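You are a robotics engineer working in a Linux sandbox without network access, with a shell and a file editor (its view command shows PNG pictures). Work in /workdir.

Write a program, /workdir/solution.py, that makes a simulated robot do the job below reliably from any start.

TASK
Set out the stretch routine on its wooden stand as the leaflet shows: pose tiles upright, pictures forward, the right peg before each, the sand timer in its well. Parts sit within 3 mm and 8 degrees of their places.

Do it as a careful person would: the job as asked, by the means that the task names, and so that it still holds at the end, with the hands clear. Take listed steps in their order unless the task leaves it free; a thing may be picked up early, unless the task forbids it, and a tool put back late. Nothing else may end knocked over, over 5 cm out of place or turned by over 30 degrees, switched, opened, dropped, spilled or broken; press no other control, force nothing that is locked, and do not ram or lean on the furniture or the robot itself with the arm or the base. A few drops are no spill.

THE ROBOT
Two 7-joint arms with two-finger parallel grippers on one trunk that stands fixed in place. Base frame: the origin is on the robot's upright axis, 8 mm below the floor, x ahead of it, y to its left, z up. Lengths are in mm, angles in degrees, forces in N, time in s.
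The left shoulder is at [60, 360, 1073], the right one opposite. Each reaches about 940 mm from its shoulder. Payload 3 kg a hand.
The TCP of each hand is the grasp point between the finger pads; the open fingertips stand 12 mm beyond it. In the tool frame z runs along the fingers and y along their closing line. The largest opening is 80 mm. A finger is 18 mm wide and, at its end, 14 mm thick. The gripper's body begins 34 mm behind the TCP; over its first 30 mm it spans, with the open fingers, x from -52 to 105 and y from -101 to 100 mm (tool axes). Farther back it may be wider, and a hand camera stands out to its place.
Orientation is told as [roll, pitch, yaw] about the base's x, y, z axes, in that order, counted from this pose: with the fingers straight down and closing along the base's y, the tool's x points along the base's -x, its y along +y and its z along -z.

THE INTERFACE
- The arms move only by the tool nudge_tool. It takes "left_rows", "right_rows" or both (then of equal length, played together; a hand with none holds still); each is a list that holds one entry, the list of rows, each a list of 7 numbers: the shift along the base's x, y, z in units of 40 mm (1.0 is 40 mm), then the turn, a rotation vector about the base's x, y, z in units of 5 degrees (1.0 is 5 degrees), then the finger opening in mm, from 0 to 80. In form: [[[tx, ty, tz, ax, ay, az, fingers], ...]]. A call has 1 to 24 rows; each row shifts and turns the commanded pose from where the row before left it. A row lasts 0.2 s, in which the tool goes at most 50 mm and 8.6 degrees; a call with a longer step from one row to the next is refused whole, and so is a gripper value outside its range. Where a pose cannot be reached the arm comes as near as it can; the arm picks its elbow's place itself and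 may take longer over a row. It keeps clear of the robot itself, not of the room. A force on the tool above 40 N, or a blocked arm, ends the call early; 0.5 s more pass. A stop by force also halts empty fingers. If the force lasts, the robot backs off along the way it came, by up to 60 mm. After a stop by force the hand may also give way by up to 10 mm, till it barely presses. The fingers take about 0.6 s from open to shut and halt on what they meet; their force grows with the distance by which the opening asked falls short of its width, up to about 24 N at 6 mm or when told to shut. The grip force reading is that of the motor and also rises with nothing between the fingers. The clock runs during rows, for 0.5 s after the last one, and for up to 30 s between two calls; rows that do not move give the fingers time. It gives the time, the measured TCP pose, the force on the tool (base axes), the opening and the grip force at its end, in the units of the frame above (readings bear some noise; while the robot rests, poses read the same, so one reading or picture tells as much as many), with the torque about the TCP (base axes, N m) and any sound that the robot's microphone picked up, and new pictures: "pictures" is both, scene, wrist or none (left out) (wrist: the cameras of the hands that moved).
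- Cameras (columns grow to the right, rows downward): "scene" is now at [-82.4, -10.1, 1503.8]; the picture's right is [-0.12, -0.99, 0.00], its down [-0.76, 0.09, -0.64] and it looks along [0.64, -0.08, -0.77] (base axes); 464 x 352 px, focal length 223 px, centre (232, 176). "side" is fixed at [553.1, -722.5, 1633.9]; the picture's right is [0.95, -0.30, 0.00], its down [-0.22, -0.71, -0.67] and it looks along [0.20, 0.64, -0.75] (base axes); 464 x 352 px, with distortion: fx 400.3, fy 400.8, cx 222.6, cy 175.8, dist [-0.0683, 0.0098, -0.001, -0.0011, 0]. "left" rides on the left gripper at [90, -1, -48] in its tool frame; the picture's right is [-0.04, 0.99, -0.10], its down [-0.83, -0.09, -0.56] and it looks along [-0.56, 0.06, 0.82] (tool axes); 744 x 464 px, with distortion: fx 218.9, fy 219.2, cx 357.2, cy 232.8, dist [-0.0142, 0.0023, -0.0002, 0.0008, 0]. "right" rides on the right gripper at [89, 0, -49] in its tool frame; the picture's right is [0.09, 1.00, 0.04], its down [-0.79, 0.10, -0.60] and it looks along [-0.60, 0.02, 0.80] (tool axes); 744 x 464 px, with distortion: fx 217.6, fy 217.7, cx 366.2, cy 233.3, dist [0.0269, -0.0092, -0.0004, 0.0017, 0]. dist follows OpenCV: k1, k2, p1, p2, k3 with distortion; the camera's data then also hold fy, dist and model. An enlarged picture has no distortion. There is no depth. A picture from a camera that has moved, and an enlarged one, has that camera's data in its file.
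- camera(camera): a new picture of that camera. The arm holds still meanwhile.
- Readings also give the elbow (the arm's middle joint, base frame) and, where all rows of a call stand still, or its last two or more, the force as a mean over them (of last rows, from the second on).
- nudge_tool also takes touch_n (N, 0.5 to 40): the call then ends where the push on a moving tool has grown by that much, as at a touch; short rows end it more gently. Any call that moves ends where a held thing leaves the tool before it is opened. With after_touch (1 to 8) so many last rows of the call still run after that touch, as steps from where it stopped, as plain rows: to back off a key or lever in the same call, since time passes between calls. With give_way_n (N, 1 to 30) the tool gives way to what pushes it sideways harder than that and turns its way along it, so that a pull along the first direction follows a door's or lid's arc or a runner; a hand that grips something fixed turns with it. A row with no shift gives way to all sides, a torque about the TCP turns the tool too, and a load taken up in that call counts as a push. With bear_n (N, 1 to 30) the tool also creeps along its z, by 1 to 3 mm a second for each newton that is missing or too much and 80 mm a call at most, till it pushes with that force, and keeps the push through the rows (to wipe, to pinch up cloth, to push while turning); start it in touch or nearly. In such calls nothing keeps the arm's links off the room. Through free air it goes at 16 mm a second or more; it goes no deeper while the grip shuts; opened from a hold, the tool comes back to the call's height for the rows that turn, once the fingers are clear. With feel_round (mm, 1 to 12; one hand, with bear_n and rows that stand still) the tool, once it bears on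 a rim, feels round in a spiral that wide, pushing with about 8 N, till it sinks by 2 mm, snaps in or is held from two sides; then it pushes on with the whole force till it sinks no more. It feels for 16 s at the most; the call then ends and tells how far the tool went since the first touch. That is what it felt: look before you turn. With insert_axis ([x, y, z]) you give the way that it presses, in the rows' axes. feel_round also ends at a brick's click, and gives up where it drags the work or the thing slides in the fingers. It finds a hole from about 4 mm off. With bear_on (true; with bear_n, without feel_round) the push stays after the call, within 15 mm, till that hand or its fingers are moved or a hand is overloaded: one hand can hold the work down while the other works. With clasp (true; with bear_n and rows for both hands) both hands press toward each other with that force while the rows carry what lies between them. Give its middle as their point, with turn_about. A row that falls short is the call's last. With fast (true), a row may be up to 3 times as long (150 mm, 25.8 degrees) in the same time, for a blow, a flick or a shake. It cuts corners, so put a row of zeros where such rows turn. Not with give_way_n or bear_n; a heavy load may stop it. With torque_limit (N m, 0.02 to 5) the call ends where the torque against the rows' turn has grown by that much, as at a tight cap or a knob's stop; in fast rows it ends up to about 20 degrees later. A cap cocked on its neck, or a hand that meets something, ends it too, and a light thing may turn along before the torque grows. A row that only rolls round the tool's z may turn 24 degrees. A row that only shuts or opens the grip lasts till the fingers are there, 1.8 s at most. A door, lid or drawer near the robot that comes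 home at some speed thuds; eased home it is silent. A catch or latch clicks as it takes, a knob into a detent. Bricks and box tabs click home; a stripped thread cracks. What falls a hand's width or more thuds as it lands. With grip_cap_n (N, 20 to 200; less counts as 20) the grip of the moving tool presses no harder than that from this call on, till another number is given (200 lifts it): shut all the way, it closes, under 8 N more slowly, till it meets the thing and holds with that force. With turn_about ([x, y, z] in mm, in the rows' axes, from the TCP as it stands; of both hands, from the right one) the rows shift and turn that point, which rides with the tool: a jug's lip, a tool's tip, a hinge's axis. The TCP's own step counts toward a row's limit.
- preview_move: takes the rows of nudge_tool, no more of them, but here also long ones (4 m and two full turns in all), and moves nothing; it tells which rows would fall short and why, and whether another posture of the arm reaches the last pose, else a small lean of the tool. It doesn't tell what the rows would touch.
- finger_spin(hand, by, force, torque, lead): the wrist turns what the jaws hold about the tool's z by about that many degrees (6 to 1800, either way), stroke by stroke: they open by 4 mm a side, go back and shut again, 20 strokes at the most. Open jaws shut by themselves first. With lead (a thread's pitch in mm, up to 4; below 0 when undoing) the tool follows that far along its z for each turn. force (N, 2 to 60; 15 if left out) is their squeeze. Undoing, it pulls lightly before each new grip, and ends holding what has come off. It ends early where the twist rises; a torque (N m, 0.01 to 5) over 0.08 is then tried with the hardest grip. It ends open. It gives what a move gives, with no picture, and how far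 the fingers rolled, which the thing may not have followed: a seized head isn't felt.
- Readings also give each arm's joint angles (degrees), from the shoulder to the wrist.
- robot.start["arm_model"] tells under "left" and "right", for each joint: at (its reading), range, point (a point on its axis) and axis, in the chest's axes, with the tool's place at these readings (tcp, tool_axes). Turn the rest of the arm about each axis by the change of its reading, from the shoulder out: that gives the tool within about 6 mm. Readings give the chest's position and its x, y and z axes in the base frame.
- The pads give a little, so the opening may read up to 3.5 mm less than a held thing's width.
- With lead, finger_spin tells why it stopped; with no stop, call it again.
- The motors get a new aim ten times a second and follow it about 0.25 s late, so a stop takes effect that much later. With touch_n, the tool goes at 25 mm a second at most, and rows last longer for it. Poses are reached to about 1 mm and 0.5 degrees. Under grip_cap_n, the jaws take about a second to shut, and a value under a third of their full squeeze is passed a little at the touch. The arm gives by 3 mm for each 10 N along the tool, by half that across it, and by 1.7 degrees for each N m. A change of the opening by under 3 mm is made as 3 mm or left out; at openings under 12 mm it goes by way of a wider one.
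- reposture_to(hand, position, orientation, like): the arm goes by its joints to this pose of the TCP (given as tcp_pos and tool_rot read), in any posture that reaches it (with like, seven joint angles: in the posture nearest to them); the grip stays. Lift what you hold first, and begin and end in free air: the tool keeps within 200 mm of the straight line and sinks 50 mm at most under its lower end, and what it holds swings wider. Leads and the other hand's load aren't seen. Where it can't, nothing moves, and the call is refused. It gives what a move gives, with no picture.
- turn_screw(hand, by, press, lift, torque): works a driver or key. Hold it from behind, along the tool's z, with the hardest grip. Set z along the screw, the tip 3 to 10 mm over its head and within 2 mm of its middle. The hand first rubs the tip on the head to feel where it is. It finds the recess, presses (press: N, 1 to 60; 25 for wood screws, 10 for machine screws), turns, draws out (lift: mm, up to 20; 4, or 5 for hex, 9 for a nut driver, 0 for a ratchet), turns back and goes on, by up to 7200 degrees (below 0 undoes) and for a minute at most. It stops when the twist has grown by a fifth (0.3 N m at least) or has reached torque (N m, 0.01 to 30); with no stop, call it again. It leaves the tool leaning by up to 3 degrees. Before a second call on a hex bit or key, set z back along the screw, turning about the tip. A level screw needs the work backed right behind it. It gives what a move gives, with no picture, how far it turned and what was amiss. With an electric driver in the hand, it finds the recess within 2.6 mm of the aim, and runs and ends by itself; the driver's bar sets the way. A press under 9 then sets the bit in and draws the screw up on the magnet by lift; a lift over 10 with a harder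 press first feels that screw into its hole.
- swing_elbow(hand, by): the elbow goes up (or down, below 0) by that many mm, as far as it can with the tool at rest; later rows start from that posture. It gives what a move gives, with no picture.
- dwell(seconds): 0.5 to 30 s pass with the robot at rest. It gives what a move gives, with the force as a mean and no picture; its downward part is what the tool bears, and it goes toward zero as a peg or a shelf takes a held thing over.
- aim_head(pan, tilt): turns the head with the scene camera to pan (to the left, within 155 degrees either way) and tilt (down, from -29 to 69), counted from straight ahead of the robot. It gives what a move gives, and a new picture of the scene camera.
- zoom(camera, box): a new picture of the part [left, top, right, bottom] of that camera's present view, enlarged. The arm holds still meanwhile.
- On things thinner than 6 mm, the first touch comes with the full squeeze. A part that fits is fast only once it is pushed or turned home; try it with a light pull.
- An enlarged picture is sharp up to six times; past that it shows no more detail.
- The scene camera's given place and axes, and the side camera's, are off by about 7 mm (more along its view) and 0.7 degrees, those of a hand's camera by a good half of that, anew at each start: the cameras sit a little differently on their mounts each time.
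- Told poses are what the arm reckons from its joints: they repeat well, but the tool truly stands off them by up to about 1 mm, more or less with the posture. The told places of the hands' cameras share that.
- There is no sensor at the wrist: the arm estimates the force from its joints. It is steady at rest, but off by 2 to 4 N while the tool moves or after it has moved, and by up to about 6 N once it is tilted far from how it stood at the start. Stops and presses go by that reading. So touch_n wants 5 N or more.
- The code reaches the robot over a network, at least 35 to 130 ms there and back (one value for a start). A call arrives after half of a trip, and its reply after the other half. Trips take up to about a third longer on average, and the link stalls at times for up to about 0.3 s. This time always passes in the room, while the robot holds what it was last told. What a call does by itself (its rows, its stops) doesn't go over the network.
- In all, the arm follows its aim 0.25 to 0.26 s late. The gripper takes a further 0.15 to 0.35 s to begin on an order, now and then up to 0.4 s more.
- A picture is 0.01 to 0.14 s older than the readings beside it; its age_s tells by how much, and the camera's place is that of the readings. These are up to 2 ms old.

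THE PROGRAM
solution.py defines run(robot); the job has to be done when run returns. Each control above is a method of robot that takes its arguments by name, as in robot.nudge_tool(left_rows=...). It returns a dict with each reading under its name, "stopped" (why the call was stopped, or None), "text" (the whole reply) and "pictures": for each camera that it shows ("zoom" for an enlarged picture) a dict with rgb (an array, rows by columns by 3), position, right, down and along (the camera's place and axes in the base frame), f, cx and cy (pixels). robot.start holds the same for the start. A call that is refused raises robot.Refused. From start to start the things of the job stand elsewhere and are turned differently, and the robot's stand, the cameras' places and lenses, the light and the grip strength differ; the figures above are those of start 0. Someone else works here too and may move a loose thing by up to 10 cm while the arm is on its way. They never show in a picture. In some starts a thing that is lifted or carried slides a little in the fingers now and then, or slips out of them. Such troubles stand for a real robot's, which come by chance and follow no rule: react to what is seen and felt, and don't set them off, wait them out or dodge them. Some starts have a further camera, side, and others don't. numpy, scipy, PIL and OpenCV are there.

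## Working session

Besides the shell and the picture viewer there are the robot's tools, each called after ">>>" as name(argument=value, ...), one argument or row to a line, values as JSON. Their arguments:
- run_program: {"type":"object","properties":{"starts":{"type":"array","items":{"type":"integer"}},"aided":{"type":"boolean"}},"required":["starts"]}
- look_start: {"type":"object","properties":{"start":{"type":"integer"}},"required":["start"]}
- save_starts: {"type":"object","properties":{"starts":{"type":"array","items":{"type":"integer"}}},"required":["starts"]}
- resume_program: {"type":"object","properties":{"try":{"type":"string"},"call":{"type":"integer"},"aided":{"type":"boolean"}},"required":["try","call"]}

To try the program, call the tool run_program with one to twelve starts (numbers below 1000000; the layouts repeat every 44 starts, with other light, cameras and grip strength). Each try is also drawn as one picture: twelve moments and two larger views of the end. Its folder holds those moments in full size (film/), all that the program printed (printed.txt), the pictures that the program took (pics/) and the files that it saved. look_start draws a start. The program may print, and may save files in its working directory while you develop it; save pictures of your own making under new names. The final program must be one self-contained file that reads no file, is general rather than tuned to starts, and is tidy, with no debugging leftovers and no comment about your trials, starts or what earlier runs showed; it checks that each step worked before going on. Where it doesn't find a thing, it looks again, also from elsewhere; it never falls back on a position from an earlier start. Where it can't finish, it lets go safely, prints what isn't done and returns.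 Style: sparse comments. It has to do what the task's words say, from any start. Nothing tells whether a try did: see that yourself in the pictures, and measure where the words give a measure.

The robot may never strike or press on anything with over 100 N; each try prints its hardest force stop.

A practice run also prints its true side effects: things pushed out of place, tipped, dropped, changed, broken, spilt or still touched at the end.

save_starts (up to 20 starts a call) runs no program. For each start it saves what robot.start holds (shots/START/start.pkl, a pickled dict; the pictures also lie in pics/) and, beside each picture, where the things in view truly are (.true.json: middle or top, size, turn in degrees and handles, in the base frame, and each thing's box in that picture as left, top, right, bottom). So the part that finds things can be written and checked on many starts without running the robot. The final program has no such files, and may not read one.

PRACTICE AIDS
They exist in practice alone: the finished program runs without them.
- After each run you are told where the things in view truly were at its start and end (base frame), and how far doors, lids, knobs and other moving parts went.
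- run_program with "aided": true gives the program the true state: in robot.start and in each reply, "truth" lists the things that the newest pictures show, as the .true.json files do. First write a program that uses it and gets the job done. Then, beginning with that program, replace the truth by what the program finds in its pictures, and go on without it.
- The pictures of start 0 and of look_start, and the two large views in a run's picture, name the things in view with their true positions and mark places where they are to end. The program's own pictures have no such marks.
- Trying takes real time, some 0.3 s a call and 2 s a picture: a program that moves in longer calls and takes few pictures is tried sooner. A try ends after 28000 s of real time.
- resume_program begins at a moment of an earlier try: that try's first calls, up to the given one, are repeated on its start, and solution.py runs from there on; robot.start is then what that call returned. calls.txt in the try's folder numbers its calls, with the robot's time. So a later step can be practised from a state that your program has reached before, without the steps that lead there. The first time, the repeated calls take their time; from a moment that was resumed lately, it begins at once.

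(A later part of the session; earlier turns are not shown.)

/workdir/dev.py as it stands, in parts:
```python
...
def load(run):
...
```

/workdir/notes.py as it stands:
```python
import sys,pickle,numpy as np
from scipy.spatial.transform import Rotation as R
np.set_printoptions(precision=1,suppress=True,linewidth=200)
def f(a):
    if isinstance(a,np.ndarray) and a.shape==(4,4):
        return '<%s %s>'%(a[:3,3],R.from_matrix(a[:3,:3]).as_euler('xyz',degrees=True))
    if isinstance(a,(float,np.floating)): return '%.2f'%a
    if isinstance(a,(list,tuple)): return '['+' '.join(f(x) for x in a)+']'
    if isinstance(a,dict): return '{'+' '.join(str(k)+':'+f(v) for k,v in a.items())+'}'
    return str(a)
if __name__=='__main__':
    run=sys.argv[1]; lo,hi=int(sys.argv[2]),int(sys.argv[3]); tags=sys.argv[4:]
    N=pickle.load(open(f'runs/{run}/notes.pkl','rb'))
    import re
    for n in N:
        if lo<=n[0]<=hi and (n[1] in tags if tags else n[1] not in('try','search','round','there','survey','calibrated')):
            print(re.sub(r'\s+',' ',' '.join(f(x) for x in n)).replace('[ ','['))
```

>>> run_program(
  starts=[67,68,132,133,134,135,136,137,138,139,140,141],
)

```text
start 67: the program ran to its end; ended at 1036 s after 582 calls; force stops 0; side effects: none; picture: runs/020_start67/film.png
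truly, at the start (base frame, mm): cobra pose tile middle [763.0, 267.0, 841.0], turned -84.0 degrees; left twist pose tile middle [824.0, 274.0, 841.0], turned -84.0 degrees; right twist pose tile middle [615.0, 257.0, 838.0], turned 94.0 degrees; half plank pose tile middle [815.0, -234.0, 841.0], turned 96.0 degrees; child pose tile middle [753.0, -241.0, 841.0], turned -84.0 degrees; down dog pose tile middle [877.0, -228.0, 841.0], turned -84.0 degrees; tall kneeling pose tile middle [692.0, -247.0, 841.0], turned 96.0 degrees; side bend pose tile middle [701.0, 261.0, 841.0], turned 96.0 degrees; breath peg middle [651.0, 23.0, 823.0], turned -13.0 degrees; breath peg middle [643.0, 107.0, 823.0], turned 4.0 degrees; breath peg middle [647.0, 65.0, 823.0], turned -33.0 degrees; breath peg middle [664.0, -102.0, 823.0], turned 112.0 degrees; breath peg middle [660.0, -60.0, 823.0], turned 162.0 degrees; breath peg middle [638.0, 149.0, 823.0], turned 22.0 degrees; breath peg middle [686.0, -140.0, 823.0], turned -162.0 degrees; breath peg middle [656.0, -19.0, 823.0], turned -144.0 degrees
truly, at the end (base frame, mm): cobra pose tile middle [845.0, 168.0, 874.0], turned -84.0 degrees; left twist pose tile middle [852.0, 94.0, 874.0], turned -84.0 degrees; right twist pose tile middle [859.0, 21.0, 874.0], turned -84.0 degrees; half plank pose tile middle [867.0, -53.0, 874.0], turned -83.0 degrees; child pose tile middle [781.0, 161.0, 846.0], turned -84.0 degrees; down dog pose tile middle [788.0, 88.0, 846.0], turned -85.0 degrees; tall kneeling pose tile middle [796.0, 14.0, 846.0], turned -83.0 degrees; side bend pose tile middle [804.0, -60.0, 846.0], turned -84.0 degrees; breath peg middle [812.0, 165.0, 857.0], turned -9.0 degrees; breath peg middle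 [764.0, 11.0, 829.0], turned 1.0 degrees; breath peg middle [828.0, 17.0, 857.0], turned -24.0 degrees; breath peg middle [749.0, 158.0, 829.0], turned 123.0 degrees; breath peg middle [835.0, -56.0, 857.0], turned 173.0 degrees; breath peg middle [772.0, -63.0, 829.0], turned 50.0 degrees; breath peg middle [820.0, 91.0, 857.0], turned -159.0 degrees; breath peg middle [756.0, 85.0, 829.0], turned -143.0 degrees
the teal tile has slipped out of the fingers
the white peg has slipped out of the fingers
real 1270 in calls 938 cpu 159

start 68: the program ran to its end; ended at 1097 s after 658 calls; force stops 0; side effects: none; picture: runs/020_start68/film.png
truly, at the start (base frame, mm): cobra pose tile middle [886.0, 83.0, 849.0], turned 83.0 degrees; left twist pose tile middle [644.0, -397.0, 849.0], turned -97.0 degrees; right twist pose tile middle [829.0, -418.0, 849.0], turned 83.0 degrees; half plank pose tile middle [824.0, 90.0, 849.0], turned -97.0 degrees; child pose tile middle [706.0, -404.0, 849.0], turned 83.0 degrees; down dog pose tile middle [767.0, -411.0, 849.0], turned 83.0 degrees; tall kneeling pose tile middle [701.0, 104.0, 849.0], turned 83.0 degrees; side bend pose tile middle [763.0, 97.0, 849.0], turned 83.0 degrees; breath peg middle [663.0, -124.0, 831.0], turned -125.0 degrees; breath peg middle [673.0, -41.0, 831.0], turned -26.0 degrees; breath peg middle [649.0, -250.0, 831.0], turned -97.0 degrees; breath peg middle [709.0, 29.0, 827.0], turned 97.0 degrees; breath peg middle [654.0, -208.0, 831.0], turned 118.0 degrees; breath peg middle [644.0, -291.0, 831.0], turned 161.0 degrees; breath peg middle [668.0, -83.0, 831.0], turned -32.0 degrees; breath peg middle [658.0, -166.0, 831.0], turned 119.0 degrees
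truly, at the end (base frame, mm): cobra pose tile middle [882.0, -24.0, 882.0], turned -97.0 degrees; left twist pose tile middle [874.0, -98.0, 882.0], turned -96.0 degrees; right twist pose tile middle [866.0, -171.0, 882.0], turned -96.0 degrees; half plank pose tile middle [857.0, -245.0, 882.0], turned -96.0 degrees; child pose tile middle [819.0, -18.0, 854.0], turned -96.0 degrees; down dog pose tile middle [811.0, -91.0, 854.0], turned -96.0 degrees; tall kneeling pose tile middle [802.0, -164.0, 854.0], turned -96.0 degrees; side bend pose tile middle [794.0, -239.0, 854.0], turned -96.0 degrees; breath peg middle [851.0, -21.0, 865.0], turned -122.0 degrees; breath peg middle [842.0, -95.0, 865.0], turned -26.0 degrees; breath peg middle [771.0, -161.0, 837.0], turned -66.0 degrees; breath peg middle [826.0, -241.0, 865.0], turned 87.0 degrees; breath peg middle [787.0, -14.0, 837.0], turned 119.0 degrees; breath peg middle [762.0, -235.0, 837.0], turned 171.0 degrees; breath peg middle [834.0, -168.0, 865.0], turned -2.0 degrees; breath peg middle [779.0, -88.0, 837.0], turned 107.0 degrees
the yellow tile has slipped out of the fingers
the white peg has slipped out of the fingers
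real 1301 in calls 1029 cpu 129

start 132: the program ran to its end; ended at 349 s after 193 calls; force stops 0; side effects: rt right twist is still touched; picture: runs/020_start132/film.png
truly, at the start (base frame, mm): cobra pose tile middle [714.0, 132.0, 839.0], turned -96.0 degrees; left twist pose tile middle [838.0, 119.0, 839.0], turned 84.0 degrees; right twist pose tile middle [776.0, 126.0, 839.0], turned 84.0 degrees; half plank pose tile middle [722.0, -375.0, 839.0], turned 84.0 degrees; child pose tile middle [784.0, -382.0, 839.0], turned 84.0 degrees; down dog pose tile middle [574.0, -362.0, 836.0], turned 91.0 degrees; tall kneeling pose tile middle [661.0, -369.0, 839.0], turned -96.0 degrees; side bend pose tile middle [653.0, 139.0, 839.0], turned 85.0 degrees; breath peg middle [625.0, -6.0, 821.0], turned -96.0 degrees; breath peg middle [616.0, -89.0, 821.0], turned -96.0 degrees; breath peg middle [603.0, -215.0, 821.0], turned -96.0 degrees; breath peg middle [669.0, 56.0, 806.0], turned 118.0 degrees; breath peg middle [607.0, -173.0, 821.0], turned 174.0 degrees; breath peg middle [616.0, -305.0, 817.0], turned 172.0 degrees; breath peg middle [621.0, -48.0, 821.0], turned -96.0 degrees; breath peg middle [612.0, -131.0, 821.0], turned 99.0 degrees
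truly, at the end (base frame, mm): cobra pose tile middle [835.0, 12.0, 872.0], turned -96.0 degrees; left twist pose tile middle [828.0, -61.0, 872.0], turned -96.0 degrees; right twist pose tile middle [401.0, 497.0, 1085.0], turned 180.0 degrees; half plank pose tile middle [722.0, -375.0, 839.0], turned 84.0 degrees; child pose tile middle [784.0, -382.0, 839.0], turned 84.0 degrees; down dog pose tile middle [574.0, -362.0, 836.0], turned 91.0 degrees; tall kneeling pose tile middle [661.0, -369.0, 839.0], turned -96.0 degrees; side bend pose tile middle [653.0, 139.0, 839.0], turned 85.0 degrees; breath peg middle [625.0, -6.0, 821.0], turned -96.0 degrees; breath peg middle [616.0, -89.0, 821.0], turned -96.0 degrees; breath peg middle [603.0, -215.0, 821.0], turned -96.0 degrees; breath peg middle [669.0, 56.0, 806.0], turned 118.0 degrees; breath peg middle [607.0, -173.0, 821.0], turned 174.0 degrees; breath peg middle [616.0, -305.0, 817.0], turned 172.0 degrees; breath peg middle [621.0, -48.0, 821.0], turned -96.0 degrees; breath peg middle [612.0, -131.0, 821.0], turned 99.0 degrees
ach
the left arm did not get there: out of reach
the left arm did not get there: out of reach
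the left arm did not get there: out of reach
the left arm did not get there: out of reach
the left arm did not get there: out of reach
the left arm did not get there: out of reach
the left arm did not get there: out of reach
the left arm did not get there: out of reach
the left arm did not get there: out of reach
the left arm did not get there: out of reach
the left arm did not get there: out of reach
the left arm did not get there: out of reach
the left arm did not get there: out of reach
the left arm did not get there: out of reach
the left arm did not get there: out of reach
the left arm did not get there: out of reach
the left arm did not get there: out of reach
the left arm did not get there: out of reach
the left arm did not get there: out of reach
the left arm did not get there: out of reach
the left arm did not get there: out of reach
the left arm did not get there: out of reach
the left arm did not get there: out of reach
the left arm did not get there: out of reach
the left arm did not get there: out of reach
the left arm did not get there: out of reach
the left arm did not get there: out of reach
the left arm did not get there: out of reach
the left arm did not get there: out of reach
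the left arm did not get there: out of reach
the left arm did not get there: out of reach
the left arm did not get there: out of reach
the left arm did not get there: out of reach
the left arm did not get there: out of reach
the left arm did not get there: out of reach
the left arm did not get there: out of reach
the left arm did not get there: out of reach
the left arm did not get there: out of reach
the left arm did not get there: out of reach
the left arm did not get there: out of reach
not done: the yellow tile is not in its place
not done: the green tile is not in its place
not done: the teal tile is not in its place
not done: the blue tile is not in its place
not done: the purple tile is not in its place
not done: the grey tile is not in its place
not done: the red peg is not in its place
not done: the white peg is not in its place
not done: the white peg is not in its place
not done: the black peg is not in its place
not done: the black peg is not in its place
not done: the red peg is not in its place
not done: the white peg is not in its place
not done: the red peg is not in its place
not done: the white sand timer is not in its place
real 572 in calls 311 cpu 103

start 133: the program ran to its end; ended at 1236 s after 680 calls; force stops 0; side effects: none; picture: runs/020_start133/film.png
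truly, at the start (base frame, mm): cobra pose tile middle [552.0, -268.0, 853.0], turned -96.0 degrees; left twist pose tile middle [786.0, 216.0, 853.0], turned 83.0 degrees; right twist pose tile middle [601.0, 234.0, 853.0], turned 86.0 degrees; half plank pose tile middle [663.0, 228.0, 853.0], turned -96.0 degrees; child pose tile middle [676.0, -280.0, 853.0], turned 84.0 degrees; down dog pose tile middle [614.0, -274.0, 853.0], turned 84.0 degrees; tall kneeling pose tile middle [724.0, 222.0, 853.0], turned -96.0 degrees; side bend pose tile middle [737.0, -286.0, 853.0], turned 84.0 degrees; breath peg middle [537.0, 117.0, 816.0], turned -81.0 degrees; breath peg middle [567.0, 5.0, 835.0], turned -132.0 degrees; breath peg middle [558.0, -78.0, 835.0], turned 0.0 degrees; breath peg middle [562.0, 160.0, 831.0], turned -83.0 degrees; breath peg middle [550.0, -162.0, 835.0], turned 57.0 degrees; breath peg middle [554.0, -120.0, 835.0], turned -110.0 degrees; breath peg middle [571.0, 47.0, 835.0], turned -164.0 degrees; breath peg middle [563.0, -36.0, 835.0], turned 105.0 degrees
truly, at the end (base frame, mm): cobra pose tile middle [785.0, 109.0, 886.0], turned -96.0 degrees; left twist pose tile middle [846.0, -59.0, 809.0], turned 144.0 degrees; right twist pose tile middle [770.0, -38.0, 886.0], turned -96.0 degrees; half plank pose tile middle [763.0, -112.0, 886.0], turned -96.0 degrees; child pose tile middle [721.0, 115.0, 858.0], turned -96.0 degrees; down dog pose tile middle [714.0, 42.0, 858.0], turned -96.0 degrees; tall kneeling pose tile middle [707.0, -33.0, 858.0], turned -96.0 degrees; side bend pose tile middle [699.0, -106.0, 858.0], turned -96.0 degrees; breath peg middle [667.0, -103.0, 841.0], turned 54.0 degrees; breath peg middle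 [738.0, -36.0, 869.0], turned -133.0 degrees; breath peg middle [746.0, 38.0, 869.0], turned -2.0 degrees; breath peg middle [690.0, 118.0, 841.0], turned -81.0 degrees; breath peg middle [731.0, -109.0, 869.0], turned 44.0 degrees; breath peg middle [682.0, 45.0, 841.0], turned -97.0 degrees; breath peg middle [675.0, -29.0, 841.0], turned -177.0 degrees; breath peg middle [754.0, 112.0, 869.0], turned 101.0 degrees
truly, parts that move: middle bench drawer slides from 0 (shut) to 360 (open) mm: 0 at the start, 0 to 0 on the way, 0 at the end
the orange tile has slipped out of the fingers
not done: the orange tile is not in its place
real 1560 in calls 1074 cpu 286

start 134: the program ran to its end; ended at 887 s after 536 calls; force stops 0; side effects: none; picture: runs/020_start134/film.png
truly, at the start (base frame, mm): cobra pose tile middle [812.0, 250.0, 855.0], turned -86.0 degrees; left twist pose tile middle [725.0, -262.0, 855.0], turned -86.0 degrees; right twist pose tile middle [787.0, -257.0, 855.0], turned 94.0 degrees; half plank pose tile middle [849.0, -253.0, 855.0], turned -86.0 degrees; child pose tile middle [688.0, 241.0, 855.0], turned -86.0 degrees; down dog pose tile middle [626.0, 236.0, 855.0], turned -86.0 degrees; tall kneeling pose tile middle [750.0, 245.0, 855.0], turned -86.0 degrees; side bend pose tile middle [663.0, -266.0, 855.0], turned 94.0 degrees; breath peg middle [625.0, 89.0, 837.0], turned 167.0 degrees; breath peg middle [637.0, -79.0, 837.0], turned -138.0 degrees; breath peg middle [640.0, -121.0, 837.0], turned -86.0 degrees; breath peg middle [605.0, 176.0, 833.0], turned 134.0 degrees; breath peg middle [644.0, -163.0, 837.0], turned 5.0 degrees; breath peg middle [631.0, 5.0, 837.0], turned -66.0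 degrees; breath peg middle [634.0, -37.0, 837.0], turned -152.0 degrees; breath peg middle [628.0, 47.0, 837.0], turned 116.0 degrees
truly, at the end (base frame, mm): cobra pose tile middle [828.0, 143.0, 888.0], turned -86.0 degrees; left twist pose tile middle [834.0, 70.0, 888.0], turned -86.0 degrees; right twist pose tile middle [839.0, -3.0, 888.0], turned -86.0 degrees; half plank pose tile middle [845.0, -77.0, 888.0], turned -85.0 degrees; child pose tile middle [764.0, 140.0, 860.0], turned -86.0 degrees; down dog pose tile middle [770.0, 66.0, 860.0], turned -87.0 degrees; tall kneeling pose tile middle [775.0, -8.0, 860.0], turned -87.0 degrees; side bend pose tile middle [781.0, -82.0, 860.0], turned -85.0 degrees; breath peg middle [749.0, -85.0, 843.0], turned -178.0 degrees; breath peg middle [743.0, -11.0, 843.0], turned -139.0 degrees; breath peg middle [807.0, -6.0, 871.0], turned -86.0 degrees; breath peg middle [813.0, -79.0, 871.0], turned 137.0 degrees; breath peg middle [732.0, 137.0, 843.0], turned 3.0 degrees; breath peg middle [738.0, 63.0, 843.0], turned -64.0 degrees; breath peg middle [802.0, 68.0, 871.0], turned -152.0 degrees; breath peg middle [796.0, 142.0, 871.0], turned 114.0 degrees
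real 976 in calls 821 cpu 67

start 135: the program ran to its end; ended at 922 s after 534 calls; force stops 0; side effects: none; picture: runs/020_start135/film.png
truly, at the start (base frame, mm): cobra pose tile middle [824.0, -301.0, 847.0], turned 90.0 degrees; left twist pose tile middle [638.0, -301.0, 847.0], turned -90.0 degrees; right twist pose tile middle [640.0, 203.0, 847.0], turned -90.0 degrees; half plank pose tile middle [764.0, 203.0, 847.0], turned -90.0 degrees; child pose tile middle [826.0, 203.0, 847.0], turned -90.0 degrees; down dog pose tile middle [762.0, -301.0, 847.0], turned -90.0 degrees; tall kneeling pose tile middle [702.0, 203.0, 847.0], turned 90.0 degrees; side bend pose tile middle [700.0, -301.0, 847.0], turned 90.0 degrees; breath peg middle [627.0, 56.0, 829.0], turned -169.0 degrees; breath peg middle [627.0, -70.0, 829.0], turned 107.0 degrees; breath peg middle [626.0, -154.0, 829.0], turned 140.0 degrees; breath peg middle [618.0, 134.0, 825.0], turned -149.0 degrees; breath peg middle [626.0, -112.0, 829.0], turned 128.0 degrees; breath peg middle [626.0, -196.0, 829.0], turned -94.0 degrees; breath peg middle [627.0, 14.0, 829.0], turned -90.0 degrees; breath peg middle [627.0, -28.0, 829.0], turned -65.0 degrees
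truly, at the end (base frame, mm): cobra pose tile middle [834.0, 95.0, 880.0], turned -91.0 degrees; left twist pose tile middle [834.0, 22.0, 880.0], turned -90.0 degrees; right twist pose tile middle [834.0, -52.0, 880.0], turned -91.0 degrees; half plank pose tile middle [834.0, -126.0, 880.0], turned -91.0 degrees; child pose tile middle [770.0, 95.0, 852.0], turned -91.0 degrees; down dog pose tile middle [770.0, 22.0, 852.0], turned -90.0 degrees; tall kneeling pose tile middle [770.0, -53.0, 852.0], turned -90.0 degrees; side bend pose tile middle [769.0, -126.0, 852.0], turned -90.0 degrees; breath peg middle [738.0, 22.0, 835.0], turned -170.0 degrees; breath peg middle [801.0, -53.0, 863.0], turned 107.0 degrees; breath peg middle [802.0, 22.0, 863.0], turned 139.0 degrees; breath peg middle [738.0, 96.0, 835.0], turned -118.0 degrees; breath peg middle [801.0, -126.0, 863.0], turned 142.0 degrees; breath peg middle [802.0, 95.0, 863.0], turned -94.0 degrees; breath peg middle [738.0, -52.0, 835.0], turned -89.0 degrees; breath peg middle [737.0, -126.0, 835.0], turned -64.0 degrees
real 983 in calls 842 cpu 65

start 136: the program ran to its end; ended at 925 s after 575 calls; force stops 0; side effects: none; picture: runs/020_start136/film.png
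truly, at the start (base frame, mm): cobra pose tile middle [811.0, -140.0, 848.0], turned 96.0 degrees; left twist pose tile middle [823.0, 367.0, 848.0], turned 96.0 degrees; right twist pose tile middle [638.0, 349.0, 848.0], turned 96.0 degrees; half plank pose tile middle [750.0, -147.0, 848.0], turned 96.0 degrees; child pose tile middle [688.0, -153.0, 848.0], turned -84.0 degrees; down dog pose tile middle [761.0, 361.0, 848.0], turned 96.0 degrees; tall kneeling pose tile middle [700.0, 355.0, 848.0], turned 96.0 degrees; side bend pose tile middle [873.0, -134.0, 848.0], turned -84.0 degrees; breath peg middle [640.0, 201.0, 830.0], turned 153.0 degrees; breath peg middle [636.0, 243.0, 830.0], turned -153.0 degrees; breath peg middle [661.0, -8.0, 830.0], turned 84.0 degrees; breath peg middle [649.0, 118.0, 830.0], turned 60.0 degrees; breath peg middle [653.0, 76.0, 830.0], turned 31.0 degrees; breath peg middle [665.0, -49.0, 830.0], turned -40.0 degrees; breath peg middle [657.0, 34.0, 830.0], turned -162.0 degrees; breath peg middle [645.0, 159.0, 830.0], turned -53.0 degrees
truly, at the end (base frame, mm): cobra pose tile middle [843.0, 262.0, 881.0], turned -84.0 degrees; left twist pose tile middle [849.0, 189.0, 881.0], turned -84.0 degrees; right twist pose tile middle [857.0, 115.0, 881.0], turned -84.0 degrees; half plank pose tile middle [864.0, 41.0, 881.0], turned -85.0 degrees; child pose tile middle [779.0, 256.0, 853.0], turned -84.0 degrees; down dog pose tile middle [786.0, 182.0, 853.0], turned -84.0 degrees; tall kneeling pose tile middle [793.0, 109.0, 853.0], turned -83.0 degrees; side bend pose tile middle [801.0, 34.0, 853.0], turned -85.0 degrees; breath peg middle [769.0, 32.0, 836.0], turned 167.0 degrees; breath peg middle [761.0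, 105.0, 836.0], turned -154.0 degrees; breath peg middle [818.0, 185.0, 864.0], turned 84.0 degrees; breath peg middle [747.0, 252.0, 836.0], turned 71.0 degrees; breath peg middle [832.0, 37.0, 864.0], turned 31.0 degrees; breath peg middle [810.0, 258.0, 864.0], turned -40.0 degrees; breath peg middle [825.0, 111.0, 864.0], turned -163.0 degrees; breath peg middle [754.0, 179.0, 836.0], turned -69.0 degrees
real 1022 in calls 886 cpu 59

start 137: the program ran to its end; ended at 1014 s after 609 calls; force stops 0; side effects: none; picture: runs/020_start137/film.png
truly, at the start (base frame, mm): cobra pose tile middle [783.0, -340.0, 844.0], turned -90.0 degrees; left twist pose tile middle [724.0, 164.0, 844.0], turned -90.0 degrees; right twist pose tile middle [848.0, 164.0, 844.0], turned 90.0 degrees; half plank pose tile middle [721.0, -340.0, 844.0], turned -90.0 degrees; child pose tile middle [845.0, -340.0, 844.0], turned -90.0 degrees; down dog pose tile middle [660.0, -339.0, 844.0], turned 91.0 degrees; tall kneeling pose tile middle [786.0, 164.0, 844.0], turned -90.0 degrees; side bend pose tile middle [662.0, 165.0, 844.0], turned 90.0 degrees; breath peg middle [649.0, 18.0, 826.0], turned 178.0 degrees; breath peg middle [649.0, -66.0, 826.0], turned -90.0 degrees; breath peg middle [648.0, -108.0, 826.0], turned 13.0 degrees; breath peg middle [682.0, 83.0, 822.0], turned 169.0 degrees; breath peg middle [648.0, -150.0, 826.0], turned -90.0 degrees; breath peg middle [684.0, -224.0, 812.0], turned 83.0 degrees; breath peg middle [649.0, -24.0, 826.0], turned -90.0 degrees; breath peg middle [648.0, -192.0, 826.0], turned -111.0 degrees
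truly, at the end (base frame, mm): cobra pose tile middle [856.0, 57.0, 877.0], turned -90.0 degrees; left twist pose tile middle [855.0, -17.0, 877.0], turned -90.0 degrees; right twist pose tile middle [855.0, -92.0, 877.0], turned -90.0 degrees; half plank pose tile middle [855.0, -165.0, 877.0], turned -90.0 degrees; child pose tile middle [792.0, 56.0, 849.0], turned -90.0 degrees; down dog pose tile middle [792.0, -18.0, 849.0], turned -89.0 degrees; tall kneeling pose tile middle [791.0, -91.0, 849.0], turned -90.0 degrees; side bend pose tile middle [791.0, -166.0, 849.0], turned -90.0 degrees; breath peg middle [759.0, -17.0, 832.0], turned 180.0 degrees; breath peg middle [824.0, -17.0, 860.0], turned -91.0 degrees; breath peg middle [759.0, -91.0, 832.0], turned 13.0 degrees; breath peg middle [823.0, -165.0, 860.0], turned 172.0 degrees; breath peg middle [760.0, 57.0, 832.0], turned -90.0 degrees; breath peg middle [759.0, -165.0, 832.0], turned 60.0 degrees; breath peg middle [823.0, -91.0, 860.0], turned -90.0 degrees; breath peg middle [824.0, 57.0, 860.0], turned -111.0 degrees
real 1255 in calls 972 cpu 106

start 138: the program ran to its end; ended at 1242 s after 728 calls; force stops 0; side effects: none; picture: runs/020_start138/film.png
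truly, at the start (base frame, mm): cobra pose tile middle [687.0, 299.0, 858.0], turned 92.0 degrees; left twist pose tile middle [763.0, -203.0, 858.0], turned 92.0 degrees; right twist pose tile middle [825.0, -201.0, 858.0], turned -88.0 degrees; half plank pose tile middle [749.0, 301.0, 858.0], turned 92.0 degrees; child pose tile middle [887.0, -200.0, 858.0], turned -88.0 degrees; down dog pose tile middle [811.0, 302.0, 858.0], turned 92.0 degrees; tall kneeling pose tile middle [873.0, 304.0, 858.0], turned -88.0 degrees; side bend pose tile middle [701.0, -205.0, 858.0], turned 92.0 degrees; breath peg middle [679.0, 152.0, 840.0], turned -88.0 degrees; breath peg middle [705.0, 68.0, 836.0], turned 178.0 degrees; breath peg middle [685.0, -58.0, 840.0], turned -88.0 degrees; breath peg middle [716.0, 179.0, 826.0], turned 93.0 degrees; breath peg middle [684.0, -16.0, 840.0], turned -88.0 degrees; breath peg middle [686.0, -100.0, 840.0], turned -88.0 degrees; breath peg middle [680.0, 110.0, 840.0], turned -88.0 degrees; breath peg middle [700.0, 26.0, 840.0], turned -124.0 degrees
truly, at the end (base frame, mm): cobra pose tile middle [884.0, 197.0, 891.0], turned -88.0 degrees; left twist pose tile middle [887.0, 123.0, 891.0], turned -88.0 degrees; right twist pose tile middle [889.0, 50.0, 891.0], turned -88.0 degrees; half plank pose tile middle [891.0, -24.0, 891.0], turned -88.0 degrees; child pose tile middle [821.0, 195.0, 863.0], turned -88.0 degrees; down dog pose tile middle [823.0, 122.0, 863.0], turned -89.0 degrees; tall kneeling pose tile middle [825.0, 48.0, 863.0], turned -88.0 degrees; side bend pose tile middle [827.0, -26.0, 863.0], turned -88.0 degrees; breath peg middle [791.0, 121.0, 846.0], turned -134.0 degrees; breath peg middle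 [855.0, 123.0, 874.0], turned 178.0 degrees; breath peg middle [857.0, 48.0, 874.0], turned -89.0 degrees; breath peg middle [789.0, 195.0, 846.0], turned 121.0 degrees; breath peg middle [859.0, -25.0, 874.0], turned -87.0 degrees; breath peg middle [852.0, 197.0, 874.0], turned -89.0 degrees; breath peg middle [793.0, 47.0, 846.0], turned -88.0 degrees; breath peg middle [795.0, -27.0, 846.0], turned -99.0 degrees
the red peg does not seem to be where it was
real 1480 in calls 1143 cpu 156

start 139: the program ran to its end; ended at 978 s after 585 calls; force stops 0; side effects: none; picture: runs/020_start139/film.png
truly, at the start (base frame, mm): cobra pose tile middle [731.0, -188.0, 852.0], turned 91.0 degrees; left twist pose tile middle [793.0, -187.0, 852.0], turned -89.0 degrees; right twist pose tile middle [855.0, -186.0, 852.0], turned 91.0 degrees; half plank pose tile middle [639.0, 313.0, 849.0], turned 91.0 degrees; child pose tile middle [849.0, 318.0, 852.0], turned -89.0 degrees; down dog pose tile middle [669.0, -189.0, 852.0], turned -89.0 degrees; tall kneeling pose tile middle [725.0, 316.0, 852.0], turned 91.0 degrees; side bend pose tile middle [787.0, 317.0, 852.0], turned -89.0 degrees; breath peg middle [655.0, 42.0, 834.0], turned -32.0 degrees; breath peg middle [653.0, 168.0, 834.0], turned 179.0 degrees; breath peg middle [656.0, -84.0, 834.0], turned -134.0 degrees; breath peg middle [639.0, 247.0, 830.0], turned 64.0 degrees; breath peg middle [656.0, -42.0, 834.0], turned 169.0 degrees; breath peg middle [654.0, 126.0, 834.0], turned -22.0 degrees; breath peg middle [655.0, 0.0, 834.0], turned 45.0 degrees; breath peg middle [654.0, 84.0, 834.0], turned 149.0 degrees
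truly, at the end (base frame, mm): cobra pose tile middle [860.0, 211.0, 885.0], turned -89.0 degrees; left twist pose tile middle [861.0, 137.0, 885.0], turned -89.0 degrees; right twist pose tile middle [861.0, 63.0, 885.0], turned -89.0 degrees; half plank pose tile middle [863.0, -11.0, 885.0], turned -89.0 degrees; child pose tile middle [796.0, 210.0, 857.0], turned -89.0 degrees; down dog pose tile middle [797.0, 135.0, 857.0], turned -90.0 degrees; tall kneeling pose tile middle [797.0, 62.0, 857.0], turned -89.0 degrees; side bend pose tile middle [798.0, -11.0, 857.0], turned -89.0 degrees; breath peg middle [827.0, 210.0, 868.0], turned -32.0 degrees; breath peg middle [765.0, 62.0, 840.0], turned 175.0 degrees; breath peg middle [829.0, 136.0, 868.0], turned -134.0 degrees; breath peg middle [764.0, 209.0, 840.0], turned 135.0 degrees; breath peg middle [830.0, -12.0, 868.0], turned 167.0 degrees; breath peg middle [766.0, -12.0, 840.0], turned -3.0 degrees; breath peg middle [829.0, 62.0, 868.0], turned 44.0 degrees; breath peg middle [764.0, 135.0, 840.0], turned 135.0 degrees
real 1169 in calls 934 cpu 83

start 140: the program ran to its end; ended at 1027 s after 622 calls; force stops 0; side effects: none; picture: runs/020_start140/film.png
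truly, at the start (base frame, mm): cobra pose tile middle [764.0, -303.0, 840.0], turned -96.0 degrees; left twist pose tile middle [878.0, 192.0, 840.0], turned -96.0 degrees; right twist pose tile middle [887.0, -316.0, 840.0], turned -96.0 degrees; half plank pose tile middle [754.0, 205.0, 840.0], turned -96.0 degrees; child pose tile middle [826.0, -309.0, 840.0], turned -96.0 degrees; down dog pose tile middle [939.0, 186.0, 840.0], turned -96.0 degrees; tall kneeling pose tile middle [816.0, 199.0, 840.0], turned -96.0 degrees; side bend pose tile middle [702.0, -296.0, 840.0], turned -96.0 degrees; breath peg middle [727.0, 60.0, 822.0], turned -96.0 degrees; breath peg middle [719.0, -24.0, 822.0], turned -96.0 degrees; breath peg middle [706.0, -149.0, 822.0], turned -96.0 degrees; breath peg middle [772.0, 119.0, 818.0], turned 2.0 degrees; breath peg middle [710.0, -107.0, 822.0], turned -96.0 degrees; breath peg middle [701.0, -191.0, 822.0], turned -96.0 degrees; breath peg middle [723.0, 18.0, 822.0], turned -96.0 degrees; breath peg middle [714.0, -65.0, 822.0], turned -96.0 degrees
truly, at the end (base frame, mm): cobra pose tile middle [936.0, 79.0, 873.0], turned -96.0 degrees; left twist pose tile middle [928.0, 5.0, 873.0], turned -96.0 degrees; right twist pose tile middle [920.0, -68.0, 873.0], turned -96.0 degrees; half plank pose tile middle [912.0, -142.0, 873.0], turned -96.0 degrees; child pose tile middle [872.0, 85.0, 845.0], turned -96.0 degrees; down dog pose tile middle [864.0, 11.0, 845.0], turned -96.0 degrees; tall kneeling pose tile middle [856.0, -62.0, 845.0], turned -96.0 degrees; side bend pose tile middle [849.0, -135.0, 845.0], turned -96.0 degrees; breath peg middle [904.0, 82.0, 856.0], turned -97.0 degrees; breath peg middle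 [824.0, -59.0, 828.0], turned -95.0 degrees; breath peg middle [896.0, 8.0, 856.0], turned -96.0 degrees; breath peg middle [841.0, 89.0, 828.0], turned -51.0 degrees; breath peg middle [880.0, -139.0, 856.0], turned -82.0 degrees; breath peg middle [817.0, -132.0, 828.0], turned -80.0 degrees; breath peg middle [888.0, -65.0, 856.0], turned -110.0 degrees; breath peg middle [832.0, 15.0, 828.0], turned -96.0 degrees
real 1146 in calls 954 cpu 71

start 141: the program ran to its end; ended at 875 s after 543 calls; force stops 0; side effects: none; picture: runs/020_start141/film.png
truly, at the start (base frame, mm): cobra pose tile middle [598.0, -235.0, 843.0], turned -94.0 degrees; left twist pose tile middle [698.0, 263.0, 843.0], turned -94.0 degrees; right twist pose tile middle [722.0, -244.0, 843.0], turned -94.0 degrees; half plank pose tile middle [574.0, 272.0, 843.0], turned -94.0 degrees; child pose tile middle [660.0, -240.0, 843.0], turned -94.0 degrees; down dog pose tile middle [760.0, 258.0, 843.0], turned -94.0 degrees; tall kneeling pose tile middle [636.0, 268.0, 843.0], turned -94.0 degrees; side bend pose tile middle [537.0, -230.0, 843.0], turned -94.0 degrees; breath peg middle [551.0, 126.0, 825.0], turned -94.0 degrees; breath peg middle [545.0, 43.0, 825.0], turned -94.0 degrees; breath peg middle [536.0, -83.0, 825.0], turned -94.0 degrees; breath peg middle [556.0, 210.0, 821.0], turned 163.0 degrees; breath peg middle [539.0, -41.0, 825.0], turned -94.0 degrees; breath peg middle [532.0, -125.0, 825.0], turned -94.0 degrees; breath peg middle [548.0, 85.0, 825.0], turned -94.0 degrees; breath peg middle [579.0, 0.0, 811.0], turned 84.0 degrees
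truly, at the end (base frame, mm): cobra pose tile middle [761.0, 151.0, 876.0], turned -94.0 degrees; left twist pose tile middle [755.0, 77.0, 876.0], turned -95.0 degrees; right twist pose tile middle [749.0, 3.0, 876.0], turned -94.0 degrees; half plank pose tile middle [744.0, -71.0, 876.0], turned -95.0 degrees; child pose tile middle [696.0, 156.0, 848.0], turned -94.0 degrees; down dog pose tile middle [691.0, 83.0, 848.0], turned -94.0 degrees; tall kneeling pose tile middle [686.0, 9.0, 848.0], turned -94.0 degrees; side bend pose tile middle [681.0, -65.0, 848.0], turned -94.0 degrees; breath peg middle [729.0, 154.0, 859.0], turned -93.0 degrees; breath peg middle [723.0, 80.0, 859.0], turned -94.0 degrees; breath peg middle [654.0, 11.0, 831.0], turned -94.0 degrees; breath peg middle [665.0, 159.0, 831.0], turned -170.0 degrees; breath peg middle [712.0, -68.0, 859.0], turned -96.0 degrees; breath peg middle [659.0, 84.0, 831.0], turned -79.0 degrees; breath peg middle [717.0, 6.0, 859.0], turned -94.0 degrees; breath peg middle [648.0, -63.0, 831.0], turned 149.0 degrees
real 1111 in calls 831 cpu 97
```

```bash
cd /workdir && OMP_NUM_THREADS=1 python summ.py 020_start132 020_start133 020_start138 | cut -c1-260; python notes.py 020_start132 100 150 move | cut -c1-200;  python - <<'EOF'
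import pickle,numpy as np
log=pickle.load(open('/workdir/runs/020_start132/log.pkl','rb')); last=None
for i,l in enumerate(log[:156]):
    r=l[2]
    if i>45 and 'left_elbow' in r:
        J=np.array(r['left_joint angles'])
        if last is None or abs(J-last)[:3].max()>20 or i>140: print(i,l[0][:5],np.round(r['left_tcp_pos']),np.round(r['left_tool_rot']),J.round(),np.round(r['left_elbow']), (np.array(l[1]['left_rows'][0])[:,:6].sum(0)*([40]*3+[5]*3)).round() if i>140 and 'left_rows' in l[1] else ''); last=J
print(log[152][2]['text'][:500])
EOF
```

```text
== 020_start132
127 yellow tile c3.4 l w52 l10 ->rack g(-0,52.1) FAIL FAIL FAIL !150 the left arm did not get there: out of reach !151 the left arm did not get there: out of reach !152 the left arm did not get there: out of reach !153 the left arm did not get there: out of re
== 020_start133
72 orange tile c5.6 l w8 l0 ->rack g(-0,8.0) FAIL !85 the orange tile has slipped out of the fingers [survey 105 missing ['orange tile']] [survey 124 missing []]
124 orange tile c6.7 l w52 l5 ->stand g(-0,51.2) SLIDE@143[-3.  0.  4.] 11 10 PECK11 PECK10 PECK10 PECK11 PECK10 PECK10 ok
== 020_start138
197 green tile c2.3 r w52 l60 ->stand g(-0,51.3) SLIDE@213[-9.  0.  4.] 3 -2 -10 ok
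224 teal tile c2.1 r w52 l30 ->stand g(1,52.0) SLIDE@235[-11.   0.  17.] 10 -1 ok
348 red peg c1.1 l w14 l29 ->stand !356 the red peg does not seem to be where it was [survey 373 missing []]
100 move orange tile 2.49 right 52 <[756. -127.4 876.6] [180. -10. 173.8]> wood stand <[827.1 -60.7 836.6] [0. 0. -6.2]>
127 move yellow tile 3.38 left 52 <[775. 126.5 853.5] [180. -10. -6.]> wood rack <[714.2 133.7 803.5] [0. -0. -6.]>
47 nudge [ 400.  500. 1099.] [ -0.   0. -90.] [   3.  -36.  -22.  146.  -14.   68. -100.] [ -63.  397. 1373.] 
58 nudge [713. 133. 902.] [  0.  20. 174.] [  28.   30.   -9.  110.   -1.   21. -164.] [ 267.  263. 1306.] 
67 nudge [833.  13. 941.] [  0.  20. 174.] [  29.   57.   -8.   55.   -0.   49. -160.] [ 336.  217. 1175.] 
81 nudge [836. 113. 944.] [  5. -29. -17.] [ 46.  51. -36.  80.  36.  30. -16.] [ 296.  187. 1218.] 
91 nudge [ 672. -119.  908.] [ -0. -30.  -6.] [ 77.  54. -45.  89.  32.  27.  20.] [ 184.   92. 1212.] 
101 nudge [ 399.  500. 1099.] [  0.   0. -90.] [ 45. -61. -52. 143. -44.  86. -73.] [ -72.  584. 1271.] 
133 nudge [775. 128. 903.] [  0.  10. 174.] [ 155.  -67. -113.   80.  -69.   66. -138.] [ 367.  419. 1168.] 
142 nudge [686.   4. 876.] [   4.    4. -148.] [ 164.  -67. -112.   85.  -69.   68.  -87.] [ 373.  373. 1166.] [ -89. -123.    1.   -5.    5.   37.]
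143 nudge [687.   7. 880.] [ -3.   2. -69.] [164. -86. -92.  76. -83.  91. -10.] [ 386.  369. 1091.] [  0.  -0.  12.   7.  15. 142.]
144 nudge [687.   7. 902.] [ -3.   2. -69.] [164. -84. -91.  75. -82.  92. -10.] [ 385.  368. 1102.] [ 0.  0. 22. -0. -0. -0.]
145 nudge [687.   5. 901.] [ -2.   1. -71.] [164. -85. -91.  76. -82.  92. -12.] [ 385.  369. 1101.] [ -16.  -82.  -24.    6.  -14. -117.]
146 nudge [687.   7. 924.] [ -2.   1. -71.] [164. -81. -92.  75. -79.  92. -12.] [ 383.  369. 1118.] [ 0.  0. 22. -0. -0. -0.]
147 nudge [688.   6. 924.] [ -2.   1. -71.] [164. -81. -92.  75. -79.  92. -12.] [ 383.  368. 1118.] [ 0. -1. -0.  0. -0. -0.]
148 nudge [687.   7. 920.] [ -3.   1. -67.] [164. -81. -92.  75. -78.  91.  -8.] [ 383.  369. 1117.] [ 62.  85. -17.   8.   7.  65.]
149 nudge [688.   9. 940.] [ -2.   1. -67.] [163. -79. -93.  75. -76.  92.  -8.] [ 381.  370. 1131.] [ 0.  0. 22.  0. -0.  0.]
150 nudge [688.   9. 941.] [ -3.   1. -67.] [164. -81. -90.  75. -78.  94.  -8.] [ 383.  368. 1123.] [-1. -2.  2.  0.  0. -0.]
151 nudge [688.   9. 941.] [ -3.   1. -67.] [164. -81. -90.  75. -78.  94.  -8.] [ 383.  368. 1123.] [ -28. -121.  -70.    0.    0.    0.]
152 nudge [688.   9. 941.] [ -3.   1. -67.] [164. -81. -90.  75. -78.  94.  -8.] [ 383.  368. 1123.] [ -28. -121.  -70.   -0.   -0.   -0.]
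153 nudge [687.   8. 942.] [ -3.   1. -67.] [164. -81. -90.  75. -78.  94.  -8.] [ 383.  368. 1123.] [ -28. -121.  -70.   -0.   -0.   -0.]
154 nudge [687.   8. 941.] [ -3.   1. -67.] [164. -81. -90.  75. -78.  94.  -8.] [ 383.  368. 1122.] [ -27. -120.  -70.   -0.    0.   -0.]
155 nudge [685.   7. 940.] [ -3.   1. -67.] [164. -81. -90.  75. -78.  94.  -8.] [ 383.  368. 1123.] [ -27. -120.  -69.   -0.   -0.   -0.]
time_s: 307.4
left_tcp_pos: [687.5, 8.7, 941.4]
left_tool_rot: [-2.9, 1.1, -66.7]
left_force: [0.5, 0.6, -0.8]
left_torque: [-0.14, 0.19, -0.06]
left_width: 52.1
left_finger_force: 37.9
left_joint angles: [163.7, -80.9, -90.2, 74.6, -78.5, 93.7, -8.1]
left_elbow: [383.1, 367.9, 1123.1]
left hand out of reach, approached as far as the arm can: row 1 (row 1: joint 1 at its end (1 is at the shoulder); short by 14.0 mm and 0.0 degrees)
right_tcp_pos: [400.4, -500.2, 1100.2]
right_tool_rot: [-0.2, -0
```

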